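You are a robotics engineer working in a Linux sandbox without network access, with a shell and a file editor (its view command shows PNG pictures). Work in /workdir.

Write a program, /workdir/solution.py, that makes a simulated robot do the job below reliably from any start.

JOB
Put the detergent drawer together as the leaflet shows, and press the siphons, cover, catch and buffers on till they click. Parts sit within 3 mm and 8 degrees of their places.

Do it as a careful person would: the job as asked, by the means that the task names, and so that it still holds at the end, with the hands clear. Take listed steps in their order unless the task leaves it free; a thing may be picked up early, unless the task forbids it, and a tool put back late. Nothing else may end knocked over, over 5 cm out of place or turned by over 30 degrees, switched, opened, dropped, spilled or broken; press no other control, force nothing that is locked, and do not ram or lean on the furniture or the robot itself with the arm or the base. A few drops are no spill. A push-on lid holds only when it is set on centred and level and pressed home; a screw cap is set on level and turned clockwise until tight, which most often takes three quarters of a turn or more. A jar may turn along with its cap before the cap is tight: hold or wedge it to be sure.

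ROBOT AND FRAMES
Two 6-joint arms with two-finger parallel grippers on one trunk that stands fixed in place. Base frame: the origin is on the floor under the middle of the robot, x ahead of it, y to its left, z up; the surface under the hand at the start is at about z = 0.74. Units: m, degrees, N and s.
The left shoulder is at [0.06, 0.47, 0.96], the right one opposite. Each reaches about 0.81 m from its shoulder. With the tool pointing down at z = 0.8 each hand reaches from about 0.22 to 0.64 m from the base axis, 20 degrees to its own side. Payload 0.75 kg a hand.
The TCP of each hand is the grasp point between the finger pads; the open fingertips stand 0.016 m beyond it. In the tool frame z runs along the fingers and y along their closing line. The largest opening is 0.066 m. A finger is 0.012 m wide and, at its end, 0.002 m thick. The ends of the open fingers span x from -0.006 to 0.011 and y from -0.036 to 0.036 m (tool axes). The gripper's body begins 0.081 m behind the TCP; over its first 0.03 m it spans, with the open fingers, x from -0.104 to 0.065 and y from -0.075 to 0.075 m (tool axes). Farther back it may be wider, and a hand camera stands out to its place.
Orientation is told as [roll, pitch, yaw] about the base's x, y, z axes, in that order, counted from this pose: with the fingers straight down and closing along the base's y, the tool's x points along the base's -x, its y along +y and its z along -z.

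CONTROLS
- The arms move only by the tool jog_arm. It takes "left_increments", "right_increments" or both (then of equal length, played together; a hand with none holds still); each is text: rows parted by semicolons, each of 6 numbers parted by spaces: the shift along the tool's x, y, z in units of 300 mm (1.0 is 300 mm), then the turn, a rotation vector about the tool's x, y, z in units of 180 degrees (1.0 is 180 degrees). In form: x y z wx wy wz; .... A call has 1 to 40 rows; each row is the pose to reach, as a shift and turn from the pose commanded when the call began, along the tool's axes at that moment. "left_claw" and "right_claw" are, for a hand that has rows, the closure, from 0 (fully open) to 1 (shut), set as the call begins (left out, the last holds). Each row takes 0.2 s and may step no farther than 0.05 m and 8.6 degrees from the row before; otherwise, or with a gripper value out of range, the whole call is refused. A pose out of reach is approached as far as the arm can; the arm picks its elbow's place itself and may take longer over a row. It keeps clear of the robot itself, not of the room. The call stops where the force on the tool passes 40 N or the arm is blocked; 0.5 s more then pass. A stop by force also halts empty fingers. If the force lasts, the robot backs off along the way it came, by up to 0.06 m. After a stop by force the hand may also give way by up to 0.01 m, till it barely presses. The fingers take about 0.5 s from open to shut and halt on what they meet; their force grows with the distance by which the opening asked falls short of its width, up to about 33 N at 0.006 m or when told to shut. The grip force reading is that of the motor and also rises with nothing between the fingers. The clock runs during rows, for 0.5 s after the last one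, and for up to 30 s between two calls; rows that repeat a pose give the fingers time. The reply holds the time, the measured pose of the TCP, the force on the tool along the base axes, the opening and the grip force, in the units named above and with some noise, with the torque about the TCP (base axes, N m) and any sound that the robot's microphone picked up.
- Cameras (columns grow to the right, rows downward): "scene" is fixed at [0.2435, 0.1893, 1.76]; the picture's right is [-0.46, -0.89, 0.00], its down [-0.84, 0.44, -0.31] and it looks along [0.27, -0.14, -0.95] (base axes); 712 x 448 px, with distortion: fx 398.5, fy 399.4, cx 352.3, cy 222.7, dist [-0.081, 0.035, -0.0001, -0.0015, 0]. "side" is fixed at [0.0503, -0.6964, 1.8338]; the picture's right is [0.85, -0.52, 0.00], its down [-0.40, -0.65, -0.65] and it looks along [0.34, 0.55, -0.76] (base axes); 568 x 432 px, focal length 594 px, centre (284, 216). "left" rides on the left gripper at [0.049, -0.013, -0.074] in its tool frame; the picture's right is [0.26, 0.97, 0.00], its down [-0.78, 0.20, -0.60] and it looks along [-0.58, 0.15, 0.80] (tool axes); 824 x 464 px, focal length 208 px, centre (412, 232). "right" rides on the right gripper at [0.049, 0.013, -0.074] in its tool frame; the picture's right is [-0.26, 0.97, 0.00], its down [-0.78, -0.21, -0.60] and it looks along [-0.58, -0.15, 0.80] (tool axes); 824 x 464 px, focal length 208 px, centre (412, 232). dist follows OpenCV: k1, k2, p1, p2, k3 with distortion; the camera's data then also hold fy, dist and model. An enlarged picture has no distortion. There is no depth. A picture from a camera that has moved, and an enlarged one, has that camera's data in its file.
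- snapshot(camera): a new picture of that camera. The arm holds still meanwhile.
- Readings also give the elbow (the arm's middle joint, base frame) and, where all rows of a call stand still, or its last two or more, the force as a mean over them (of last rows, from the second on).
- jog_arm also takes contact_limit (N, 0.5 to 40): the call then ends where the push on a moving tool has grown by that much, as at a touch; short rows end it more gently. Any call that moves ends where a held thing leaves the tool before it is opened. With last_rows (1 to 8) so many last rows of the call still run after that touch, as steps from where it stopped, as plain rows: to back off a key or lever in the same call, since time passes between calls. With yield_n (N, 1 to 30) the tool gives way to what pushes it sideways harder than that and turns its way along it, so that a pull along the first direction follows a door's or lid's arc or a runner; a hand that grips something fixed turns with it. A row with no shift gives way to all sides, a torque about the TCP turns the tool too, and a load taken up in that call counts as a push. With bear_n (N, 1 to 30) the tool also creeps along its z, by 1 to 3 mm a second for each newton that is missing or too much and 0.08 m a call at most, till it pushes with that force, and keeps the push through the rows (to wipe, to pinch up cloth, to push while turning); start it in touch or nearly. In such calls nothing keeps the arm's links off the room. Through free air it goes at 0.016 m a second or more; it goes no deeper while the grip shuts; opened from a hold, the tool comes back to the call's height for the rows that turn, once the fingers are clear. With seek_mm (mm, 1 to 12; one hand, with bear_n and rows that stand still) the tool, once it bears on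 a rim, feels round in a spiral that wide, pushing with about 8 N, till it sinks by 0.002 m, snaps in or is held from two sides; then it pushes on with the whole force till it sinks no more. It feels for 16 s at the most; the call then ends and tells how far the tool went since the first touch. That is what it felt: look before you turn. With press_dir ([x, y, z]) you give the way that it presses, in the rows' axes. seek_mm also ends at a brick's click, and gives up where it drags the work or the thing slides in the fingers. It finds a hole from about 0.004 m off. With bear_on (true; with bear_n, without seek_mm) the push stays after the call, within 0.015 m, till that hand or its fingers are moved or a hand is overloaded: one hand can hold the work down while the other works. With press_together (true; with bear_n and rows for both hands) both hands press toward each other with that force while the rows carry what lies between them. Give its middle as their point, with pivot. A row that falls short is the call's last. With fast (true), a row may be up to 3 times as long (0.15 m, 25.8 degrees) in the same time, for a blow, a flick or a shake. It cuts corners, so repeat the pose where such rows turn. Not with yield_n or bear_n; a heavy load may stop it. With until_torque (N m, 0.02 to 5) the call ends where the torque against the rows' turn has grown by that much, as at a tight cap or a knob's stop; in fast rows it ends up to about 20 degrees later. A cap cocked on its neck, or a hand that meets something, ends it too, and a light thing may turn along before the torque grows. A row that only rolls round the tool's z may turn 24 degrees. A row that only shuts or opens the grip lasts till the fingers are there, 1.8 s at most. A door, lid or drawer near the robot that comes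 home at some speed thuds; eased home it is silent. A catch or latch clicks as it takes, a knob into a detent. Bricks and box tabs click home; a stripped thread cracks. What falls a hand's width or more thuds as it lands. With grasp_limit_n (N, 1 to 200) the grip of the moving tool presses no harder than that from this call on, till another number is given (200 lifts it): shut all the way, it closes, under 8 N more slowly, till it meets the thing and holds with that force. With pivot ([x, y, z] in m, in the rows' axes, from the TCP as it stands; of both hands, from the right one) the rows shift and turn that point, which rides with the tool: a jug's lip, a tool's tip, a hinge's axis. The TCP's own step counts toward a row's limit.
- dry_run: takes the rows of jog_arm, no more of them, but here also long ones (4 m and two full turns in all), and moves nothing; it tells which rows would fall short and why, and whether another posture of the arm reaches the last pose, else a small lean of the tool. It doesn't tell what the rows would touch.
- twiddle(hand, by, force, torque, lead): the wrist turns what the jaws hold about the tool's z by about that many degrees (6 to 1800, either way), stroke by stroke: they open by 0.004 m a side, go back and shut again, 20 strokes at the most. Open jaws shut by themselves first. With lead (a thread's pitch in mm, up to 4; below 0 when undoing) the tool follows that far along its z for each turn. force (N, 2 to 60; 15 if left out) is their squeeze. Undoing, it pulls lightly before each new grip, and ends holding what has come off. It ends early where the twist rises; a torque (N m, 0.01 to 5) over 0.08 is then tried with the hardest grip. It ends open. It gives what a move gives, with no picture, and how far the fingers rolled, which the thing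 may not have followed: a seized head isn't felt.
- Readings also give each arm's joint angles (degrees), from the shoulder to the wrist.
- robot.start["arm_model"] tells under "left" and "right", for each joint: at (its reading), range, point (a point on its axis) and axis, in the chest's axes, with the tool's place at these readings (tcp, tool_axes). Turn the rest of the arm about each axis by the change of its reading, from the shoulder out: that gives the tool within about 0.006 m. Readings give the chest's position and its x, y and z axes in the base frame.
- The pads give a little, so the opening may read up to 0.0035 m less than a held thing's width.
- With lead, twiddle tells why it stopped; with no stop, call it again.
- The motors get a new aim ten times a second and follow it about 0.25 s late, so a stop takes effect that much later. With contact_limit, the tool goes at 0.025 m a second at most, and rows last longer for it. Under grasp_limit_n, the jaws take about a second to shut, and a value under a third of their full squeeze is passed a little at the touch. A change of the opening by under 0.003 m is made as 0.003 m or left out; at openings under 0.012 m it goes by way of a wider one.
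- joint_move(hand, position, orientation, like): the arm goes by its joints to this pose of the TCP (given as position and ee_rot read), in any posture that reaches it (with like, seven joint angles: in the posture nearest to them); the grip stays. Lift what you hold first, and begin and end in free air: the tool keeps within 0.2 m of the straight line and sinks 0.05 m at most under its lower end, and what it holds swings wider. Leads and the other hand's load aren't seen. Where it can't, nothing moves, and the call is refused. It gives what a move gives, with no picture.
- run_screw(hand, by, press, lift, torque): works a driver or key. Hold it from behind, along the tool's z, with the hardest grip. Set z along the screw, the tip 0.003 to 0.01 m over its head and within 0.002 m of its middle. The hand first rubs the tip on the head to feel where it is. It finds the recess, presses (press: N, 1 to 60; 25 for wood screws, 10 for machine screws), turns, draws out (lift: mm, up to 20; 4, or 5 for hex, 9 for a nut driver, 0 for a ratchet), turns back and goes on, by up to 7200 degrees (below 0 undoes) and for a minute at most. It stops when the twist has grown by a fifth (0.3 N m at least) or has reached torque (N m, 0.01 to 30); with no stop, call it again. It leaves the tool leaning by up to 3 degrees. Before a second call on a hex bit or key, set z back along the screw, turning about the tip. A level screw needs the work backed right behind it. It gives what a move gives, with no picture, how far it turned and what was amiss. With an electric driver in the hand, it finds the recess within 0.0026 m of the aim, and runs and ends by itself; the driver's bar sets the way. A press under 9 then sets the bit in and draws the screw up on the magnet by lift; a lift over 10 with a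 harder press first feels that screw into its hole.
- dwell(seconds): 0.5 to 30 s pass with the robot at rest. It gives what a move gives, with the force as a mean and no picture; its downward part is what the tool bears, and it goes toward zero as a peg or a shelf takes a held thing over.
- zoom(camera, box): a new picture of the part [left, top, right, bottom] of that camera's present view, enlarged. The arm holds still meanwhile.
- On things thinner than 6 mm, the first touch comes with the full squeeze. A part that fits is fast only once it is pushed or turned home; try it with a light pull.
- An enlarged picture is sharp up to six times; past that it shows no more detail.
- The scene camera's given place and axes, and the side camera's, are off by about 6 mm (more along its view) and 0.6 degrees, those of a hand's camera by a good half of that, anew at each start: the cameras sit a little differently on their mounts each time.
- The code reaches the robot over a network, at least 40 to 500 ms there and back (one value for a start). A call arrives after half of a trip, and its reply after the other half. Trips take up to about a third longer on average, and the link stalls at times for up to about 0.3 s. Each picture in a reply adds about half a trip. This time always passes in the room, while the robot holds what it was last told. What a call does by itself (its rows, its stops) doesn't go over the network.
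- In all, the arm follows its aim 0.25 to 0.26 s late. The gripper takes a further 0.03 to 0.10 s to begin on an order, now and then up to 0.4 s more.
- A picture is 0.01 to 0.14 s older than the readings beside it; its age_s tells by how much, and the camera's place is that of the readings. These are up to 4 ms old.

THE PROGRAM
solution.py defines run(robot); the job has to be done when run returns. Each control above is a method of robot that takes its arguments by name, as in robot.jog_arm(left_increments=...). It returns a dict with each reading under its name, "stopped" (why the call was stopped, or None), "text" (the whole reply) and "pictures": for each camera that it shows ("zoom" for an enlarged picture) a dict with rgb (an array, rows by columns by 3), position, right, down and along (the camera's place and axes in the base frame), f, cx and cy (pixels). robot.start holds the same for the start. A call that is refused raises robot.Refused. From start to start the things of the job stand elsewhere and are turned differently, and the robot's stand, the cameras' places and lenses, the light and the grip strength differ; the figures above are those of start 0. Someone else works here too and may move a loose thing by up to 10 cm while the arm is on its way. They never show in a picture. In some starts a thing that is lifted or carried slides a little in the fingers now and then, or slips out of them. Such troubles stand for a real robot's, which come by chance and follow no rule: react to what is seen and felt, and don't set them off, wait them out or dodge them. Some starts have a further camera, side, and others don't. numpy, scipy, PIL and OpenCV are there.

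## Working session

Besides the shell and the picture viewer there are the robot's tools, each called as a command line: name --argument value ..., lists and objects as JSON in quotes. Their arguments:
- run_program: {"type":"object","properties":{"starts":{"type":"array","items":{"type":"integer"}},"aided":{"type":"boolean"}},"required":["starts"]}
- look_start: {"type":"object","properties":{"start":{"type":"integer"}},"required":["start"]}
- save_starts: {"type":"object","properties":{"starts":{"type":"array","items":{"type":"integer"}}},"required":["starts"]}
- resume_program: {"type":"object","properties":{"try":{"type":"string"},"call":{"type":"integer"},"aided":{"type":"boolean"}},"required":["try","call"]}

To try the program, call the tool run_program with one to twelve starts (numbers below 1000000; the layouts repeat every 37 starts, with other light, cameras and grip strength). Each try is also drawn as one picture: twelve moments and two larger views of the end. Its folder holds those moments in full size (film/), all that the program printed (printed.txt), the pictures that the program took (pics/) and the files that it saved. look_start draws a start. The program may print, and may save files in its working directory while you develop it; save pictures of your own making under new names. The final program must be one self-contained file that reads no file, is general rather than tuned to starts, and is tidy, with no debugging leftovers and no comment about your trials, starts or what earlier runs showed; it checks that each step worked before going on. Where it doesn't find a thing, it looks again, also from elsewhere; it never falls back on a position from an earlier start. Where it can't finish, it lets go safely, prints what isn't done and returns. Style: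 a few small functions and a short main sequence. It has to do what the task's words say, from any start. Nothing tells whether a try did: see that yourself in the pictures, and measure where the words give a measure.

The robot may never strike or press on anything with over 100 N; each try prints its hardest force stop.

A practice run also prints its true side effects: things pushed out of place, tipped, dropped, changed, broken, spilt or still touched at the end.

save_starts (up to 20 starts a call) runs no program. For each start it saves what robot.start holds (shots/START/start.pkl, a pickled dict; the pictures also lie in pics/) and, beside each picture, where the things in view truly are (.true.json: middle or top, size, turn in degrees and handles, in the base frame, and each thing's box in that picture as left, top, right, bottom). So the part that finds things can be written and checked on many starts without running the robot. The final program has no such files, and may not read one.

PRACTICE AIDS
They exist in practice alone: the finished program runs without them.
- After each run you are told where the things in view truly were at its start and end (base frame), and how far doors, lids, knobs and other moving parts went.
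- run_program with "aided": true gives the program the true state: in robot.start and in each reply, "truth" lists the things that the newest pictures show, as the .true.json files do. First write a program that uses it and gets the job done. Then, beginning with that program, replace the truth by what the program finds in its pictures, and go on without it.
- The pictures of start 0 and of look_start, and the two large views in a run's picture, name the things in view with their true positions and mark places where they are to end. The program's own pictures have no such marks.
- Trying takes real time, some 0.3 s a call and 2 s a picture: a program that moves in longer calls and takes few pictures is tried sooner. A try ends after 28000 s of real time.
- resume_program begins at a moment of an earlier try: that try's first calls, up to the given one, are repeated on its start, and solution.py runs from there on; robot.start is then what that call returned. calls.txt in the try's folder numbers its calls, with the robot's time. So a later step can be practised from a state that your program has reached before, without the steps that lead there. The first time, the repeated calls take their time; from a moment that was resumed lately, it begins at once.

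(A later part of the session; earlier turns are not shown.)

```bash
cd /workdir && cat dev/lg.sh; dev/lg.sh 032_start40 "PLAN front" 110 | cut -c1-140
```

```text
#!/bin/bash
# lg.sh RUN FROM [N] [TO]: compact log from a pattern on
awk -v a="$2" -v b="${4:-ZZZZ}" '$0~a{f=1} f{print} f&&$0~b{exit}' /workdir/runs/$1/log.txt | grep -v 'joints allow' | sed 's/  */ /g; s/\[ /[/g; s/\. / /g; s/\.\]/]/g; s/ [0-9.]*s$//' | cut -c1-170 | head -${3:-60}
1125 PLAN front left cost 0.6 lean -4 [0 1.94 66.15] 0.022 True
1132 move l 20 q [-7 46 62 2 68 -15] err [1.5 2.1 1.1] dq [0.13 -0.02 -0.16 0.3 -0.11 0.03] 
1133 fit 314 look_at front s0.74 n303 [-1.7 2.7 3 ] [0.2 -0.1 0.1]
1133 fit 315 look_at front s0.74 n304 [-0.2 -0 0.1] [0 -0 -0]
1134 move l 2 q [-7 47 64 3 65 -16] err [0.5 0 0.7] dq [-0.01 -0.05 -0.04 0.05 -0.06 0.16] 
1135 move l 2 q [-7 48 64 3 63 -16] err [-0.2 0.1 0.7] dq [0.03 -0.23 0.31 -0.05 -0.26 0.31] 
1138 opening 21.1 of 22.0
1140 move l 5 q [-7 46 64 2 65 -15] err [-0.8 -0.1 -3.2] dq [-0.01 0.47 -0.28 -0.04 0.32 -0.06] F [3.4, -0.9, -8.5]
1143 move l 6 q [-7 42 59 2 75 -15] err [-1.1 0.1 -2.8] dq [-0.06 0.27 0.03 0.17 0.18 -0.2 ] 
1146 move l 14 q [-35 53 39 3 84 -33] err [0.5 1 -1.5] dq [0.12 0.3 -0.29 -0.05 0.23 0.01] 
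1147 fit 316 look_at drawer s0.63 n220 [1 0.9 -0.1] [-0.1 -0.5 0.1]
1148 fit 317 look_at drawer s0.63 n223 [0.1 0 -0.1] [-0 -0 0]
1156 move r 21 q [50 13 97 -1 55 -0] err [-0.4 -0.2 -0 ] dq [0.08 0.18 -0.34 -0.16 0.62 0.03] 
1158 fit 318 locate s0.77 n620 [-1.8 -0.9 -0.3] [-0.2 0.6 -0 ]
1158 fit 319 locate s0.77 n626 [0 0 -0] [0 0 0]
1158 fit 320 look_at_grip front s0.63 n228 [2.5 -1.1 -2.5] [-1.3 -0.2 0.2]
1158 fit 321 look_at_grip front s0.62 n227 [2.6 -1.1 -2.5] [-1.3 -0.2 0.2]
1161 move l 2 q [-35 53 43 4 81 -33] err [-0.4 -0.8 -3.1] dq [-0.04 0.46 -0.31 -0.12 0.1 -0.13] F [22.4, -16.0, -2.7]
1162 fit 322 look_at drawer s0.65 n186 [-0.5 0.4 1.3] [0.4 0.3 -0.3]
1162 fit 323 look_at drawer s0.66 n183 [-0.1 0 0 ] [-0 0.1 -0 ]
1165 fit 324 locate s0.76 n601 [0.1 -1.3 -2 ] [-0.5 -0.3 0.2]
1165 fit 325 locate s0.76 n605 [0 0 -0] [-0 -0 -0]
1165 fit 326 look_at_grip front s0.55 n201 [-0.5 -0.6 -0 ] [-0.6 0.9 0.2]
1165 fit 327 look_at_grip front s0.55 n200 [-0.4 -0.7 0.2] [-0.6 0.6 0.1]
1168 move l 1 q [-36 53 43 6 80 -34] err [0.4 -1.1 1.2] dq [0.01 0.22 -0.67 -0.22 0.39 -0.05] 
1170 move l 1 q [-36 53 43 6 80 -34] err [-0.2 -0.6 0 ] dq [0.01 0.15 -0.31 -0.2 0.22 0.02] 
1172 move l 2 q [-36 54 44 6 79 -34] err [0.7 -0.6 -0.3] dq [-0.04 0.34 -0.59 0.09 0.27 -0.1 ] F [3.3, -2.8, 3.5]
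1172 tap front [0.5 0.73 -7.3 0.04 0.08 0.07]
1173 fit 328 look_at drawer s0.60 n136 [0.9 1.2 1.7] [0.4 0.1 -0.1]
1173 fit 329 look_at drawer s0.60 n138 [0 0 0.1] [0 -0 -0]
1176 fit 330 locate s0.76 n591 [-1.3 -2.2 -2.7] [-0.6 -0 0.1]
1177 fit 331 locate s0.76 n602 [0 -0 0] [-0 -0 -0]
1177 fit 332 look_at_grip front s0.52 n169 [-0.3 -0.5 0.5] [-0.5 -0.3 -0 ]
1177 fit 333 look_at_grip front s0.52 n182 [-1 -0.3 2 ] [0.2 0.9 0.4]
1177 ends -10.509391492194084 -8.800724719074754
1182 move l 2 q [-36 56 42 6 80 -34] err [-0.9 -1.1 -0.7] dq [-0.18 0.14 -0.14 0.11 0.11 -0.42] F [-17.9, 12.1, -0.6]
1183 fit 334 look_at drawer s0.54 n91 [-0.6 -0.7 -2.4] [0.3 -0.3 0 ]
1183 fit 335 look_at drawer s0.54 n92 [0.1 -0.1 -0.2] [0 -0 0]
1186 fit 336 locate s0.76 n550 [0.2 0.5 2.7] [-0.2 0.4 0 ]
1186 fit 337 locate s0.73 n564 [0.2 -0.1 -0.4] [-0.1 0 -0.1]
1186 fit 338 look_at_grip front s0.56 n176 [0.5 -0.3 0 ] [-0.3 -0.1 -0 ]
1186 lowered 19.563294596243722 20.142672046156633 21.29867895801288 [1.98 -0.82 30.34]
1191 move l 2 q [-36 57 43 7 78 -35] err [0.3 0.2 4.1] dq [0.1 -0.35 -0.13 -0.23 0.34 -0.03] F [-1.2, 0.7, 9.5]
1192 fit 339 look_at drawer s0.54 n97 [0.3 -1.2 -2.3] [-0.1 -0.5 0.1]
1192 fit 340 look_at drawer s0.54 n98 [0.1 -0.1 -0.1] [-0.1 -0.1 0 ]
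1195 fit 341 locate s0.73 n567 [-0.1 0.9 1.8] [-0 0.5 -0.3]
1195 fit 342 locate s0.63 n435 [-0.3 -0.2 0.2] [-0 0.1 -0 ]
1195 fit 343 look_at_grip front s0.63 n219 [-0.6 -0.6 0.1] [-0.6 0.6 0 ]
1195 lowered 8.781647298121861 14.028369400210249 17.60765875482791 [2.3 -0.38 20.72]
1195 TROUBLE the front does not go down [' File "solution.py", line 1321, in lower']
1205 move l 8 q [-36 55 35 7 88 -34] err [-1.1 0.1 -2.6] dq [-0.03 0.27 -0.04 -0.07 0.21 -0.01] F [4.1, -1.2, -7.5]
1213 move l 17 q [-7 1 124 1 54 -5] err [-0.9 0.4 -0.5] dq [0.02 -0.08 0.23 0.08 -0.12 -0.06] 
1220 move r 21 q [-24 -31 121 -0 90 -24] err [-0.1 1.1 1.4] dq [0.2 -0.23 -0.12 0.08 0.16 0.2 ] 
1223 fit 344 measure drawer s0.63 n534 [1.4 -0.6 0.8] [0.1 0.1 -0.1]
1223 fit 345 measure drawer s0.83 n736 [1.4 -0.7 0.6] [-0 0.1 -0.1]
1230 move l 17 q [-36 54 38 6 86 -34] err [0.1 0.3 -0.4] dq [0.07 0.35 -0.61 -0.14 0.52 0.23] 
1231 fit 346 look_at drawer s0.61 n200 [0.3 1.7 1.4] [0.5 0.3 -0.1]
1231 fit 347 look_at drawer s0.60 n199 [-0 0 0.1] [0 0.1 0 ]
1239 move r 21 q [50 13 96 -1 56 -0] err [-1 0.7 -2 ] dq [0.2 0.27 -0.03 -0.16 0.04 0.43] 
1241 fit 348 locate s0.78 n610 [-0.9 -1.4 -2.5] [-0.6 -0.3 0.2]
1241 fit 349 locate s0.77 n616 [-0 -0 0] [-0 -0 0]
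1242 fit 350 look_at_grip front s0.50 n182 [1.1 -1.4 1.1] [-1.1 -0.8 -0.1]
1242 fit 351 look_at_grip front s0.50 n182 [0.5 -1.4 1.5] [-1.1 -1.1 -0.1]
1245 move l 2 q [-36 57 35 7 87 -34] err [-0.2 0.7 -0 ] dq [0.06 -0.23 0.45 -0.04 -0.19 0.21] F [-14.2, 12.6, -1.0]
1246 fit 352 look_at drawer s0.59 n130 [0.1 0.1 -0.2] [0 -0.2 0 ]
1247 fit 353 look_at drawer s0.59 n132 [-0 0.1 0.2] [0.1 -0 -0 ]
1249 fit 354 locate s0.77 n609 [-0.7 -1 -0.7] [-0.2 0.3 0 ]
1250 fit 355 locate s0.77 n615 [0 -0 -0] [-0 0 -0]
1250 fit 356 look_at_grip front s0.42 n162 [-1.3 0.7 -0.7] [0.5 0.6 0.1]
1250 fit 357 look_at_grip front s0.42 n160 [-0.6 0.9 -0.2] [0.9 -0.2 -0.1]
1252 move l 1 q [-36 56 38 7 84 -34] err [-0.9 0.5 -3.3] dq [-0.01 0.01 0.6 -0.01 -0.36 -0.14] 
1254 move l 1 q [-36 56 38 7 84 -34] err [-0.8 0.5 -3.1] dq [-0.02 -0.08 0.74 0.05 -0.49 -0.17] 
1255 move l 2 q [-36 56 40 7 82 -34] err [-0.2 -0.4 1.2] dq [-0.02 -0.11 -0.04 -0.08 0.09 0.12] F [-1.4, 1.7, 4.6]
1255 tap front [0.45 -0.2 -5.77 -0.01 -0.08 -0.11]
1256 fit 358 look_at drawer s0.57 n103 [-0 -0.4 -0.9] [-0.5 -0.2 -0 ]
1256 fit 359 look_at drawer s0.56 n104 [0 -0.1 -0.1] [-0.1 -0 0 ]
1260 fit 360 locate s0.78 n621 [-0.4 -0.4 0.3] [0.5 0.2 -0 ]
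1260 fit 361 locate s0.77 n617 [-0 -0 0] [-0 -0 0]
1260 fit 362 look_at_grip front s0.53 n174 [-0.6 0.3 0.3] [0.4 0.5 0.1]
1260 fit 363 look_at_grip front s0.49 n173 [0.6 0.5 0.3] [0.7 -0.3 -0.1]
1260 ends -4.392036721165102 -2.0114234100900577
1264 move l 2 q [-36 54 42 7 82 -34] err [0.7 0 -2.4] dq [0.07 0.25 -0.02 -0.09 -0.27 0.03] F [10.8, -8.0, -4.4]
1265 fit 364 look_at drawer s0.62 n155 [0.1 0.5 0.5] [0.7 0 0 ]
1265 fit 365 look_at drawer s0.64 n160 [0 0 0] [0 0 0]
1268 fit 366 locate s0.76 n606 [-0.4 -0.9 -0.6] [-0.6 -0 -0 ]
1268 fit 367 locate s0.77 n611 [-0 -0 -0] [-0 0 -0]
1268 fit 368 look_at_grip front s0.44 n162 [0.8 -0.8 0.6] [-0.7 -1.1 -0.4]
1268 fit 369 look_at_grip front s0.50 n177 [-0.2 -2 0.4] [-2 -0.3 -0.1]
1271 move l 1 q [-36 57 37 7 86 -34] err [0.8 -1.1 0.3] dq [-0.08 0.18 -0.38 0.11 -0.03 -0.06] 
1272 move l 1 q [-36 57 37 7 86 -34] err [0.6 -0.2 -0.5] dq [0.01 0.36 -0.59 0.03 0.29 0.07] 
1274 move l 2 q [-36 57 38 7 84 -34] err [-0.4 -2.3 0.7] dq [-0.14 -0.13 0.1 -0.19 -0.31 -0.04] F [-9.3, 6.6, -2.8]
1274 tap front [2.67 -0.25 -6.3 0.16 -0.34 -0.12]
1275 fit 370 look_at drawer s0.55 n96 [0.2 -0.4 -0.1] [-0.5 -0.1 -0 ]
1276 fit 371 look_at drawer s0.52 n93 [0.1 -0.1 -0.4] [-0.1 -0.1 0.1]
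1279 fit 372 locate s0.77 n580 [-0.6 0.2 0.4] [0.6 0.2 -0 ]
1279 fit 373 locate s0.77 n566 [-0.1 0 0.1] [0 0 0]
1279 fit 374 look_at_grip front s0.59 n186 [-0.5 0.7 -0.5] [0.6 0.8 0.3]
1279 fit 375 look_at_grip front s0.59 n209 [-0.4 1.2 -0.8] [0.9 0.9 0.3]
1280 ends -6.596105123650754 -3.753680710498565
1284 move l 3 q [-36 55 44 7 78 -35] err [-0.7 -1.6 -0.3] dq [-0.05 0.44 -0.82 -0.36 0.62 0.03] F [20.7, -16.7, -4.0]
1285 fit 376 look_at drawer s0.55 n92 [0.5 -1 -3.1] [0.4 -0.6 0.1]
1286 fit 377 look_at drawer s0.55 n96 [0.2 -0 -0.3] [-0 -0.1 0.1]
1289 fit 378 locate s0.76 n552 [-0.7 0.8 3.3] [-0.4 0.7 -0.2]
1289 fit 379 locate s0.65 n332 [-0.1 -0.2 -0.1] [-0.1 0.1 -0.1]
1289 fit 380 look_at_grip front s0.54 n178 [0.8 0.4 -0.8] [0.1 -0.3 -0.1]
1289 lowered 22.550071388616892 22.529424047471554 25.14191197011364 [1.8 -0.82 34.83]
1293 move l 3 q [-37 56 45 8 76 -36] err [1.6 0.7 5.2] dq [0.13 -0.26 -0.51 0.02 0.55 0.18] F [-15.3, 11.6, 6.8]
1295 fit 381 look_at drawer s0.55 n98 [0.5 -0.1 -0.5] [0.2 0.2 0 ]
1295 fit 382 look_at drawer s0.55 n97 [-0.1 0.1 -0 ] [0.1 0 0 ]
1298 fit 383 locate s0.64 n354 [-0.2 -0.5 0.1] [-0.5 -0.2 -0.2]
```

```bash
cd /workdir/runs/032_start40 && python3 ../../dev/mont.py /tmp/m.png 2 712 f338_0.jpg f338_1.jpg f343_0.jpg f343_1.jpg f339_0.jpg f342_0.jpg; cat ../../dev/mont.py
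```

```text
import cv2,numpy as np,sys
def mont(files,out,cols=2,size=None):
    ims=[cv2.imread(f) if isinstance(f,str) else f for f in files]
    if size: ims=[cv2.resize(i,(size,int(i.shape[0]*size/i.shape[1])),interpolation=cv2.INTER_AREA) for i in ims]
    H=max(i.shape[0] for i in ims); W=max(i.shape[1] for i in ims)
    rows=(len(ims)+cols-1)//cols
    M=np.zeros((rows*H,cols*W,3),np.uint8)
    for k,i in enumerate(ims):
        M[k//cols*H:k//cols*H+i.shape[0],k%cols*W:k%cols*W+i.shape[1]]=i
    cv2.imwrite(out,M)
if __name__=='__main__':
    a=sys.argv[1:]
    mont(a[3:],a[0],int(a[1]),int(a[2]) or None)
```

View /tmp/m.png

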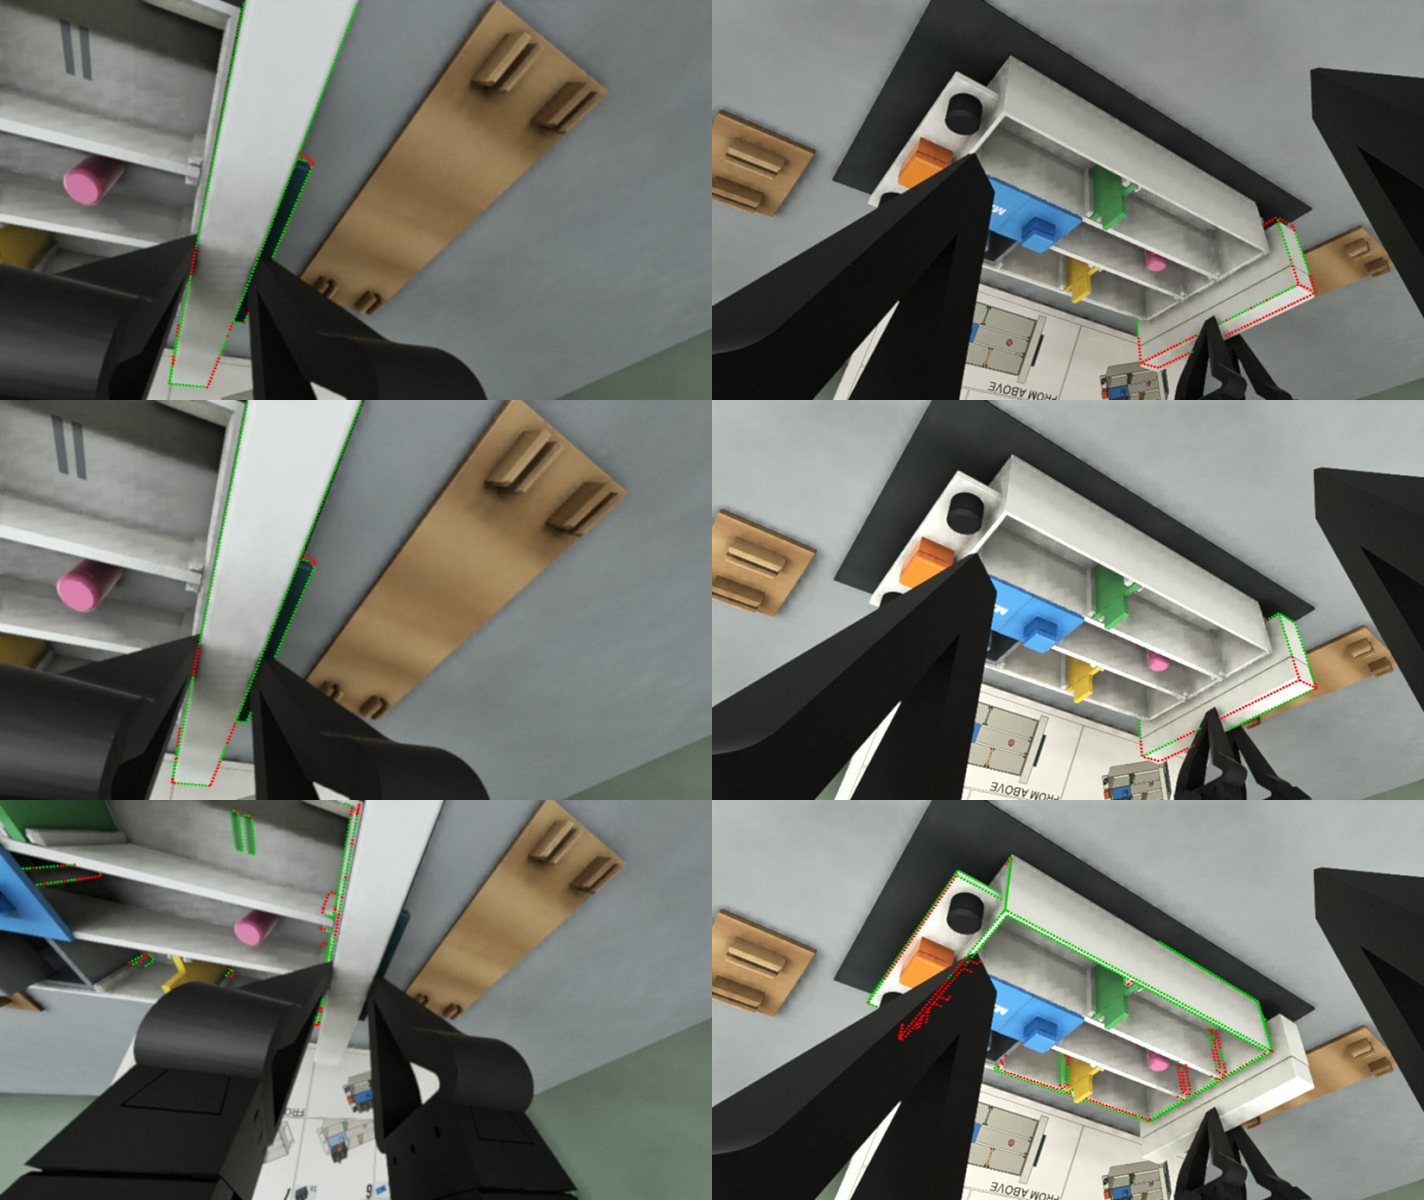

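```bash
cd /workdir && dev/lg.sh 032_start40 "^1308" 200 | grep -v locate | cut -c1-110 | awk 'NR<14 || /tap|ends|lowered|final|rel|look_at_grip/' | head -70; dev/lg.sh 032_start39 "CHECKPOINT catch" 30 | cut -c1-130
```

```text
1308 fit 390 look_at_grip front s0.61 n211 [0.2 1.3 -1.3] [0.7 0.5 -0.4]
1308 lowered -2.0 8.346369746498507 9.190571798186763 [1.35 -0.71 15.65]
1308 TROUBLE the front does not go down [' File "solution.py", line 1321, in lower']
1318 move l 9 q [-37 52 40 8 84 -35] err [-0.4 -0.6 -2.4] dq [-0.1 0.47 -0.46 0.1 0.32 0.03] F [2.8, -1.9, -6.
1326 move l 17 q [-7 1 124 1 54 -5] err [-0.5 -0.8 -0.4] dq [-0.34 -0.11 0.23 0.35 -0.26 -0.48] 
1334 move r 21 q [-24 -31 121 -0 90 -24] err [-0.4 1.4 1 ] dq [0.29 -0.25 -0.03 0.04 0.18 0.09] 
1337 fit 391 measure drawer s0.61 n542 [-1.9 8.7 0.6] [0 0.1 0.1]
1338 fit 392 measure drawer s0.80 n695 [-1.8 8.7 0.4] [0 0.1 0.1]
1346 move l 17 q [-36 51 42 7 83 -35] err [1.1 0.1 0.4] dq [0.12 0.53 -1.12 -0.15 0.76 0.42] 
1347 fit 393 look_at drawer s0.59 n194 [0.7 1.4 1.4] [0.2 0.1 -0 ]
1347 fit 394 look_at drawer s0.59 n193 [0 -0 -0.1] [-0 -0 0]
1357 move r 21 q [50 13 96 -1 56 -0] err [0.7 -0.4 -1.1] dq [-0.07 0.13 0.02 -0.08 -0.08 0.12] 
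1359 fit 397 look_at_grip front s0.61 n223 [-1.8 -1.4 3 ] [-0.3 0.7 0.3]
1359 fit 398 look_at_grip front s0.62 n224 [-1.8 -1.4 3 ] [-0.3 0.7 0.3]
1366 fit 403 look_at_grip front s0.54 n198 [-0.3 -2.3 1.5] [-2 -0.7 -0.1]
1367 fit 404 look_at_grip front s0.54 n198 [-0.2 -2.4 1.7] [-2 -1 -0.2]
1373 tap front [1.63 0.07 -3.79 0.21 -0.08 -0.45]
1377 fit 409 look_at_grip front s0.55 n174 [0 0.5 -0.3] [0.3 0.2 0.1]
1377 fit 410 look_at_grip front s0.56 n174 [0 0.8 -0.7] [0.6 0.7 0.2]
1377 ends -2.9149140767883717 -2.4897124516051887
1385 fit 415 look_at_grip front s0.48 n180 [0.8 -0.1 0.7] [0.1 -1.3 -0.4]
1386 fit 416 look_at_grip front s0.48 n178 [-0.2 -1.9 1.4] [-1.7 -1.1 -0.2]
1391 tap front [1.24 2.39 -1.03 0.62 -0.1 0.14]
1398 fit 421 look_at_grip front s0.56 n201 [-0.3 -1.1 0 ] [-1.1 0.2 0.2]
1398 fit 422 look_at_grip front s0.56 n200 [-0.5 -1.1 0 ] [-1.2 0.2 0.2]
1402 tap front [2.7 3.26 -1.39 0.7 -0.28 -0.58]
1410 fit 427 look_at_grip front s0.52 n184 [-2 -1.4 -0.5] [-1.6 1.6 0.4]
1410 fit 428 look_at_grip front s0.54 n190 [-2.1 -1.4 -0.6] [-1.6 1.6 0.4]
1417 tap front [0.02 2.95 -0.38 0.55 -0.14 -0.04]
1423 fit 433 look_at_grip front s0.44 n159 [-0.8 -1.6 0.3] [-1.6 0.4 0.1]
1423 fit 434 look_at_grip front s0.46 n165 [-0.9 -1.6 0.3] [-1.6 0.6 0.2]
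1429 tap front [1.58 0.09 0.13 0.41 -0.06 -0.29]
1436 fit 439 look_at_grip front s0.43 n155 [-0.3 -0 -0.3] [-0.1 0.3 0 ]
1436 fit 440 look_at_grip front s0.52 n183 [-0.7 -1.9 0.2] [-1.9 0.3 0.1]
1442 tap front [-1.96 1.61 -0.16 0.44 0.08 -0.34]
1449 fit 445 look_at_grip front s0.49 n173 [-0.5 -2.1 0.6] [-1.9 -0.2 -0 ]
1449 fit 446 look_at_grip front s0.50 n174 [1.4 -2.2 0.7] [-2 -0.3 -0.1]
1455 tap front [0.6 2.29 0.13 0.62 0.28 -0.54]
1462 fit 451 look_at_grip front s0.51 n175 [-0.1 -0.2 -0 ] [-0.3 -0.1 0 ]
1462 fit 452 look_at_grip front s0.51 n175 [-0.2 -0.2 -0 ] [-0.3 -0.1 0 ]
1468 tap front [-2.44 1.58 -8.73 -0.31 0.31 0.3 ]
1472 fit 457 look_at_grip front s0.48 n157 [0.9 -0.1 0.6] [0.2 -0.8 -0.4]
1472 fit 458 look_at_grip front s0.49 n157 [1.3 0.3 0.5] [0.6 -0.8 -0.4]
1472 ends -8.815281630436072 -7.203143470290121
1481 fit 463 look_at_grip front s0.47 n154 [0.4 0.3 -0.1] [0.2 -0.2 -0.1]
1481 lowered 20.6605249664246 21.838520802057467 22.130063331522603 [-2.19 2.64 31.99]
1490 fit 468 look_at_grip front s0.47 n151 [0.7 0.2 -0.3] [0.1 0.2 0 ]
1490 lowered 9.3302624832123 8.080180701829558 8.424797214150848 [-4.67 4.86 21.98]
1500 fit 473 look_at_grip front s0.47 n152 [0.4 0.2 -0.2] [0.1 -0.1 -0 ]
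1500 lowered -2.0 0.8821906704585872 1.716278947114148 [-8.04 5.28 8.25]
1510 fit 478 look_at_grip front s0.50 n162 [1.5 0.3 -0.1] [0.2 -1.4 -0.3]
1510 final front -1.348389925749107 -0.18686993383511338
1510 rel [-9.84 6.1 -0.77 0.33 -0.47 0.1 ]
1199 CHECKPOINT catch call 463
1206 move r 24 q [-24 -31 121 0 90 -24] err [-0 0.1 1.5] dq [-0.06 -0.13 -0.2 0.08 0.15 -0.16] 
1214 move l 24 q [-55 36 81 -0 61 32] err [0.1 -0.7 0 ] dq [-0.04 -0 0.01 -0 -0.19 -0.14] 
1216 fit 305 look_at drawer s0.67 n411 [-0.8 -0.2 0.6] [-0.1 -0 -0.2]
1216 fit 306 look_at drawer s0.67 n410 [-0 -0 0] [-0 -0 -0]
1218 move l 3 q [-55 38 82 -0 57 32] err [-0.5 -0.2 -0.2] dq [-0 0.08 -0.11 -0.17 0.17 -0.03] 
1219 move l 2 q [-55 40 82 -0 55 32] err [0.1 -0.6 0.6] dq [0.04 0.03 -0.19 -0.18 0.17 0.07] 
1221 opening 2.6 of 2.6000000000000005
1223 move l 1 q [-55 39 82 -0 56 32] err [-1.5 1.2 -3 ] dq [-0.08 0.34 0.01 0.02 0.22 -0.1 ] F [2.5, -3.2, -10.3]
1233 move l 17 q [-44 59 43 -2 76 46] err [-4.6 -2.1 -1.9] dq [-0.36 -0.03 0.43 -0.29 -0.03 0.43] F [-14.8, 12.3, 2.0]
1235 move l 1 q [-44 60 44 -2 75 47] err [0.4 -0.2 4 ] dq [-0.03 -0.36 -0.07 0.14 0.28 -0.07] F [9.2, -9.3, 11.6]
1242 move l 6 q [-44 56 42 -2 80 47] err [0.5 -0.1 0.5] dq [-0.01 0.21 -0.51 0.11 0.37 -0.11] 
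1248 move l 26 q [24 -31 121 -0 90 24] err [-0 0.3 -0.1] dq [0.03 -0.07 0.06 0.05 -0.13 0.13] 
1251 fit 307 measure drawer s0.49 n349 [2.8 7.8 -0.7] [-1 0.3 2.7]
1251 fit 308 measure drawer s0.50 n327 [2.5 5 1 ] [0.1 0.1 2.9]
1251 TROUBLE the drawer did not come along [' File "solution.py", line 1269, in slide_drawer']
1257 fit 309 measure drawer s0.49 n351 [2.9 7.9 -0.8] [-1 0.3 2.7]
1257 fit 310 measure drawer s0.50 n324 [2.6 5.1 0.9] [0.1 0.2 2.9]
1260 fit 311 measure divider holder s0.68 n166 [-0.4 0.5 -1.4] [0 0 1.3]
1262 fit 312 measure gate holder s0.66 n133 [-0.3 0.3 -1.1] [0 0 -1.3]
1263 fit 313 measure front s0.34 n156 [-0.4 -3.8 -1.8] [0 0 -3]
1263 fit 314 measure front s0.65 n179 [-0.4 -3.9 -1.6] [0 0 -3]
1263 TROUBLE the drawer cannot be reached [' File "solution.py", line 1259, in slide_drawer']
1268 fit 315 measure drawer s0.50 n351 [2.9 7.7 -0.8] [-1 0.3 2.7]
1269 fit 316 measure drawer s0.49 n325 [2.6 5 0.9] [0.1 0.2 2.9]
1273 fit 317 measure divider holder s0.68 n167 [-0.4 0.5 -1.4] [0 0 1.3]
1274 fit 318 measure gate holder s0.66 n134 [-0.4 0.3 -1 ] [0 0 -1.3]
1275 fit 319 measure front s0.34 n156 [-0.5 -3.8 -1.8] [0 0 -3]
1275 fit 320 measure front s0.65 n179 [-0.5 -3.9 -1.6] [0 0 -3]
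1275 TROUBLE the drawer cannot be reached [' File "solution.py", line 1259, in slide_drawer']
```

```bash
cd /workdir && dev/lg.sh 032_start37 "PLAN pink" 60 "CHECKPOINT pink" | grep -v "measure" | cut -c1-120 | head -48; dev/lg.sh 032_start37 "PLAN catch" 22 | cut -c1-120 | grep -v "measure [dgf]"; dev/lg.sh 032_start42 "PLAN far_buffer" 20 | cut -c1-120| grep -v "measure [dgf]"
```

```text
 668 PLAN pink_siphon right cost 3.7 lean -20 [-0 0.39 43.37] 0.016 True
 675 move r 18 q [30 36 83 -1 44 12] err [-1.9 0.1 -2.5] dq [0.13 0.05 0.41 -0.11 -0.26 0.24] 
 676 fit 179 look_at pink siphon s0.65 n45 [0.7 -0.8 -0.5] [0.1 0.2 -0 ]
 676 fit 180 look_at pink siphon s0.64 n44 [0 0 -0.1] [0 0 0]
 678 move r 4 q [30 40 84 -1 39 12] err [-1.4 2.4 0.5] dq [0.3 -0.13 0.2 -0.1 -0.27 0.12] 
 679 move r 1 q [30 40 84 -1 39 12] err [-1.8 1.1 -1.1] dq [0.21 0.12 -0.08 -0.03 0.35 0.39] 
 681 move r 2 q [30 41 84 -1 38 13] err [0.2 0.2 -1.4] dq [-0.02 0.28 -0.28 0.14 0.2 -0.04] 
 683 opening 14.6 of 16.0
 687 move r 5 q [30 40 84 -1 39 12] err [-0.3 0.9 -2 ] dq [0.05 0.23 0.03 0.22 -0.31 0.05] F [2.5, 1.9, -8.3]
 691 move r 6 q [30 34 81 0 48 11] err [0.6 -0.3 0.7] dq [-0.11 -0.02 -0.1 0.2 0.04 -0.27] 
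 699 move r 15 q [59 62 28 -7 74 30] err [1.1 -1.3 -1 ] dq [-0.1 -0.22 0.63 -0.17 -0.35 0.27] 
 701 fit 181 look_at drawer s0.75 n333 [-0.7 -0.1 -0 ] [-0.1 0 -0.2]
 701 fit 182 look_at drawer s0.75 n338 [0 -0 -0] [-0 -0 -0]
 703 fit 183 look_at_grip pink siphon s0.49 n56 [0.8 0.2 -0.6] [-0.4 0.6 0.8]
 703 fit 184 look_at_grip pink siphon s0.49 n57 [0.8 0.2 -0.7] [-0.4 0.6 0.7]
 706 move r 3 q [60 61 36 -9 67 33] err [-0.5 0.3 0.1] dq [-0.03 -0.21 0.4 0.27 -0.34 -0.32] F [16.4, 27.6, -3.1]
 707 fit 185 look_at drawer s0.75 n328 [0 0.3 -0.3] [0 -0.1 -0.1]
 708 fit 186 look_at drawer s0.76 n331 [0 0 0] [-0 -0 0]
 710 fit 187 look_at_grip pink siphon s0.54 n46 [0.1 -0.1 -0.3] [-0.4 0.2 0.4]
 710 fit 188 look_at_grip pink siphon s0.53 n45 [0.2 -0 -0.3] [-0.5 0.2 0.9]
 712 move r 1 q [60 61 37 -9 65 34] err [-0.8 -1 -3.1] dq [-0.01 -0.14 0.82 0.03 -0.51 -0.37] 
 714 move r 1 q [60 61 37 -9 65 34] err [0 0.3 1.2] dq [-0.02 0.07 -0.39 0.14 0.32 -0.01] 
 717 move r 2 q [60 62 38 -9 64 34] err [-0.5 -0.9 -0.2] dq [0.02 -0.82 1.74 -0.19 -1.21 0.07] F [3.4, 6.6, 3.9]
 717 tap pink siphon [-0.4 0.71 -7.13 -0.31 -0.02 0.24]
 719 fit 189 look_at drawer s0.75 n281 [-0.2 -0.2 0.3] [-0 -0 0.2]
 719 fit 190 look_at drawer s0.75 n280 [-0 -0 0] [-0 0 -0]
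 722 fit 191 look_at_grip pink siphon s0.51 n44 [0.5 0.3 -0 ] [0.5 -0.8 0.2]
 722 fit 192 look_at_grip pink siphon s0.52 n44 [0.5 0.3 -0 ] [0.5 -0.8 0.8]
 722 ends -7.618791287771376 -7.273679028982142
 725 move r 2 q [59 63 36 -9 65 33] err [-0.7 -0.4 0.1] dq [-0.09 -0.58 1.12 0.39 -0.72 -0.05] F [-13.1, -22.4, 1.1]
 725 lowered 19.276882420811624 19.36742640188967 19.487316401337797 [-0.43 -0.35 26.55]
 729 move r 2 q [59 63 37 -9 64 34] err [1.1 0.7 4.6] dq [-0.02 -0.44 0.1 -0.1 -0.11 0.04] F [1.7, 2.2, 4.1]
 729 lowered 12.0 16.467671457315504 16.596775485786463 [-0.02 0.52 19.43]
 731 fit 193 look_at drawer s0.74 n257 [0 0 -0.2] [-0 0 0]
 731 fit 194 look_at drawer s0.74 n258 [0 0 0] [0 -0 0]
 734 fit 195 look_at_grip pink siphon s0.61 n49 [0.7 0.4 -0.5] [0.2 -0.2 -0.1]
 734 final pink siphon 16.15078080258971 16.374200741678692
 734 rel [-0.02 -2.01 16.26 -0.77 -0.19 -0.12]
 734 TROUBLE the pink siphon does not go down [' File "solution.py", line 1372, in install']
 746 move r 8 q [59 60 31 -8 72 32] err [0.9 1.2 4.9] dq [-0.05 0.19 -1.24 0.15 0.67 0.13] F [6.1, 8.5, -2.2]
 758 move r 23 q [4 2 122 3 58 7] err [1.5 0.8 0.7] dq [0.08 0.08 -0.26 0.07 0.01 -0.18] 
 772 move r 12 q [23 9 121 -21 42 71] err [-0.6 -0.5 -2.3] dq [-0.08 0.35 -0.04 0.19 0.09 -0.53] 
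 773 fit 198 look_at_grip pink siphon s0.59 n49 [-1 0.7 0.6] [0.3 0.7 1.2]
 773 fit 199 look_at_grip pink siphon s0.59 n49 [-1 0.7 0.6] [0.3 0.7 1.1]
 777 move r 6 q [23 20 124 -32 31 85] err [0.1 0.4 -1.2] dq [0.01 0.21 -0.06 0.01 -0.14 0.21] 
 779 move r 3 q [23 22 124 -35 29 88] err [1.9 0.3 2.2] dq [-0.02 -0.24 -0.11 -0.35 0.01 0.11] F [-3.3, -0.4, 13.3]
 786 move r 8 q [23 13 122 -26 37 78] err [1.8 -0 1.1] dq [-0.03 0.13 -0.48 0.02 0.46 0.44] 
 787 PLAN pink_siphon right cost 4.4 lean 28 [0 -5.96 40.89] 0.016 True
1268 PLAN catch right cost 0.5 lean 0 [2.5 0 20 ] 0.028 True
1272 move r 11 q [29 25 99 3 58 -59] err [0.6 0.4 0.1] dq [0 0.13 -0.24 -0.01 0.17 -0.13] 
1273 fit 310 look_at catch s0.74 n94 [-0 -0.9 -1.2] [-0 0 -0]
1273 fit 311 look_at catch s0.74 n93 [0 0 -0] [-0 -0 -0]
1276 move r 6 q [29 32 101 3 48 -59] err [0.2 -1.4 -0.9] dq [-0.21 0.09 0.04 0.1 -0.01 -0.07] 
1277 move r 2 q [29 34 101 3 46 -59] err [-0.6 0.7 0.2] dq [0.1 -0.06 0.07 0.06 -0.06 -0.02] 
1278 opening 0.0 of 28.0
1278 TROUBLE the fingers did not close on the catch [' File "solution.py", line 1194, in take_hold']
1284 move r 10 q [29 25 100 3 58 -59] err [-0.9 -0.5 0.5] dq [0.02 -0.29 0.38 -0.04 -0.25 0.03] F [0.2, 0.2, -7.4]
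1289 move r 20 q [-24 -31 121 0 90 -24] err [-0.3 -0.3 0.7] dq [-0.02 -0.06 -0.1 -0.09 0.11 0.08] 
1299 fit 318 measure catch s0.60 n38 [-0.5 -0.1 -0.3] [0 0 -0.7]
1299 fit 319 measure catch s0.25 n16 [-4.4 -5.8 0 ] [0 0 -0.5]
1300 PLAN catch right cost 0.5 lean 0 [2.5 0 20 ] 0.028 True
1306 move r 22 q [32 35 81 3 66 -54] err [-0.1 0.9 -1.4] dq [0.07 0.24 -0.15 0.06 -0.03 -0.12] 
1307 fit 320 look_at catch s0.74 n113 [-0.1 -0.7 -1 ] [0 -0 -0.1]
1307 fit 321 look_at catch s0.74 n112 [-0 0 -0] [-0 -0 0]
 835 PLAN far_buffer right cost 0.3 lean 0 [0 -2.5 19.5] 0.018000000000000002 True
 840 move r 12 q [31 53 48 -1 79 8] err [-0.8 -0.1 -0.3] dq [-0.01 -0.02 0.1 0.13 0.09 0.2 ] 
 841 fit 242 look_at far buffer s0.75 n61 [0.5 0.3 0.9] [-0.1 0.3 0 ]
 841 fit 243 look_at far buffer s0.75 n61 [-0 -0 0] [-0 0.1 0 ]
 843 move r 6 q [31 58 50 -1 73 8] err [-1.9 -0.9 -1.8] dq [0.04 0.04 0.29 -0.04 0.15 0.03] 
 844 move r 2 q [31 60 50 -1 71 8] err [-0.4 -0.1 0.2] dq [0 0.12 -0.28 0.02 0.43 0 ] 
 845 opening 0.0 of 18.000000000000004
 845 TROUBLE the fingers did not close on the far buffer [' File "solution.py", line 1194, in take_hold']
 850 move r 10 q [31 54 46 -1 80 7] err [0 0.6 -0.7] dq [0.06 0.16 -0.16 -0.05 0.01 -0.03] F [1.2, 1.3, -6.7]
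 855 move r 24 q [-24 -31 121 -0 90 -24] err [1.7 -0.4 0.3] dq [0.06 0.12 -0.14 0.03 -0.3 -0.34] 
 864 fit 250 measure catch s0.65 n53 [-0 0.5 -0.5] [0 0 2.9]
 864 fit 251 measure catch s0.25 n19 [-4.8 -2.3 0 ] [0 0 2.9]
 866 fit 253 measure near buffer s0.83 n50 [-0.4 -1.2 0.1] [0 0 0]
```

```bash
cd /workdir && dev/lg.sh 032_start38 "PLAN green" 120 "CHECKPOINT green" | grep -E "PLAN|tap|grip|ends|lowered|final|rel|opening" | cut -c1-120 | head -48
```

```text
 631 PLAN green_gate right cost 4.9 lean 24 [0 5.54 64.79] 0.02 True
 652 opening 18.8 of 20.0
 671 fit 184 look_at_grip green gate s0.78 n199 [0.9 4.4 -0.3] [4 -0.3 -0.6]
 671 fit 185 look_at_grip green gate s0.77 n130 [1 4.4 0.6] [4 -0.7 -0.6]
 678 fit 188 look_at_grip green gate s0.79 n204 [0.1 0 -0.1] [0 -0 -0]
 678 fit 189 look_at_grip green gate s0.79 n204 [0.4 0 -0.1] [0 -0.3 -0 ]
 686 tap green gate [0.21 0.7 -0.38 0.06 -0.01 0.26]
 693 fit 192 look_at_grip green gate s0.78 n199 [0.1 0 0.2] [0 -0.1 -0 ]
 693 fit 193 look_at_grip green gate s0.76 n129 [0.3 -0 -0.1] [-0 -0.2 -0 ]
 698 tap green gate [0.34 0.72 0.21 0.3 -0.15 0.29]
 704 fit 196 look_at_grip green gate s0.78 n197 [0.1 0 0.2] [0 -0.1 -0 ]
 704 fit 197 look_at_grip green gate s0.77 n199 [0.6 -0 0.3] [-0 -0.5 -0 ]
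 709 tap green gate [-0.45 1.72 -0.05 0.31 0.01 0.51]
 715 fit 200 look_at_grip green gate s0.80 n204 [0.1 0 0.1] [0 -0.1 -0 ]
 715 fit 201 look_at_grip green gate s0.81 n206 [0.4 -0 -0 ] [-0 -0.4 -0 ]
 724 tap green gate [2 1.72 -0.32 0.14 -0.76 -0.16]
 729 fit 204 look_at_grip green gate s0.77 n198 [0.1 0 0 ] [0 -0.1 -0 ]
 730 fit 205 look_at_grip green gate s0.78 n199 [0.5 -0 0 ] [-0 -0.5 -0 ]
 735 tap green gate [-1.37 -0.74 -0.06 0.16 -0.19 0.55]
 740 fit 208 look_at_grip green gate s0.79 n200 [0.1 0 0 ] [-0 -0.1 0 ]
 740 fit 209 look_at_grip green gate s0.79 n199 [0.3 -0 0.1] [-0 -0.3 0 ]
 746 tap green gate [-0.7 0.93 -0.22 0.01 -0.09 0.2 ]
 751 fit 212 look_at_grip green gate s0.78 n198 [0.1 0 -0.1] [0 -0.1 -0 ]
 751 fit 213 look_at_grip green gate s0.77 n197 [0.4 -0 -0 ] [-0 -0.4 -0 ]
 756 tap green gate [1.69 -2.46 -6.73 -0.17 0.11 -0.14]
 760 fit 216 look_at_grip green gate s0.78 n193 [0.1 0.1 -0 ] [0 -0.1 0 ]
 760 fit 217 look_at_grip green gate s0.78 n191 [0.3 0.1 0 ] [0 -0.3 0 ]
 760 ends -7.095925918550273 -7.058756610563564
 763 lowered 23.94843915696205 22.894962645034802 23.128498790855232 [1.94 -3.79 36.92]
 766 lowered 10.974219578481025 9.718878321830871 9.965203149544976 [1.64 -4.67 23.01]
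 769 lowered -2.0 -2.315509663844946 -2.2148246869378148 [0.96 -5.6 9.84]
 775 fit 220 look_at_grip green gate s0.70 n114 [-0 0 -0.5] [0 0 0.1]
 775 final green gate -2.5639959735100666 -2.4780809638422467
 775 rel [1.84 -6.52 -2.52 0.02 -0.11 0.2 ]
```

```bash
cd /workdir/runs/032_start38 && python3 ../../dev/mont.py /tmp/m.png 2 712 f184_0.jpg f185_0.jpg f214_0.jpg f220_0.jpg
```

```text
(no output)
```

View /tmp/m.png

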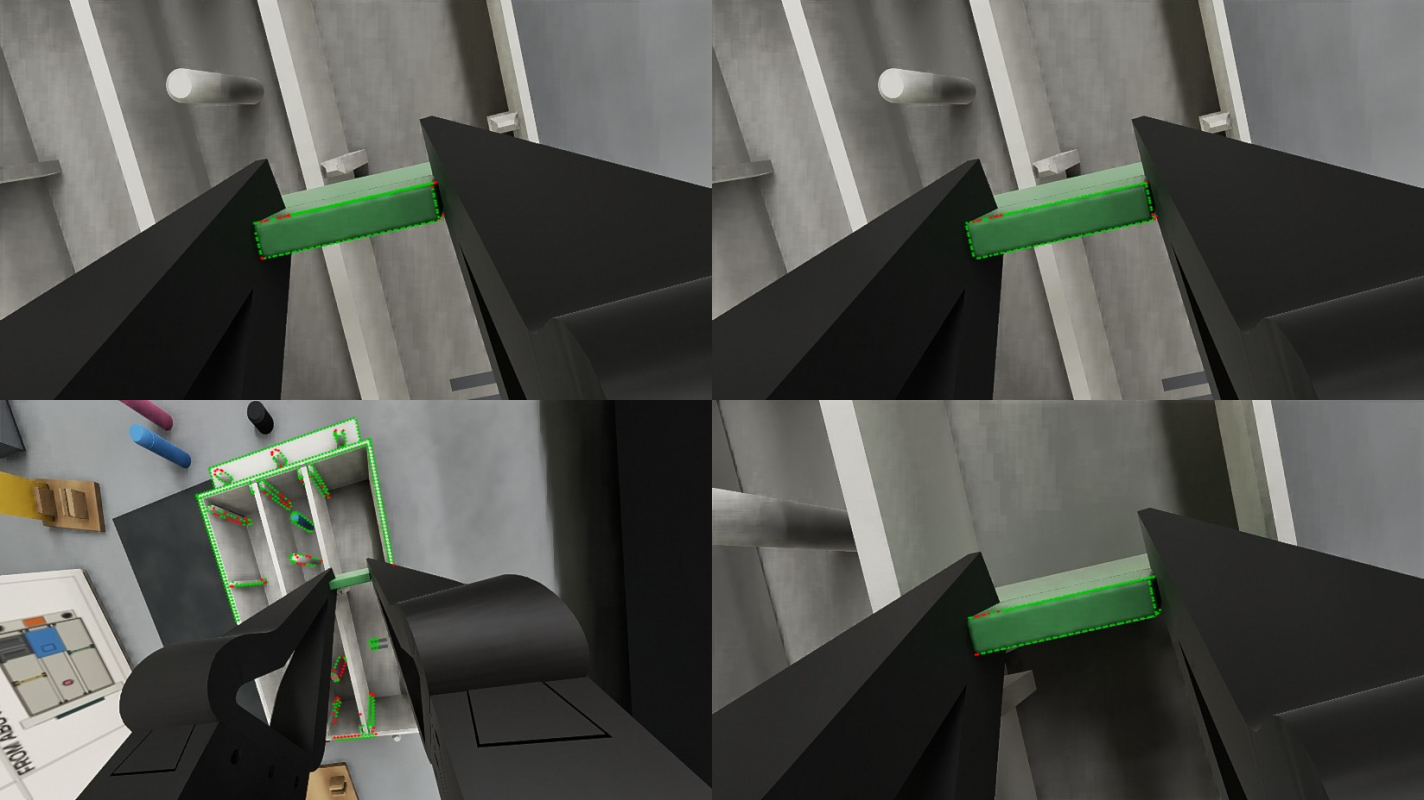

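```bash
cd /workdir/runs/032_start39 && ls pics | tail -42 | head -6; python3 ../../dev/mont.py /tmp/m.png 2 640 f307_0.jpg f308_0.jpg
```

```text
541_zoom.json
541_zoom.png
542_zoom.json
542_zoom.png
543_zoom.json
543_zoom.png
```

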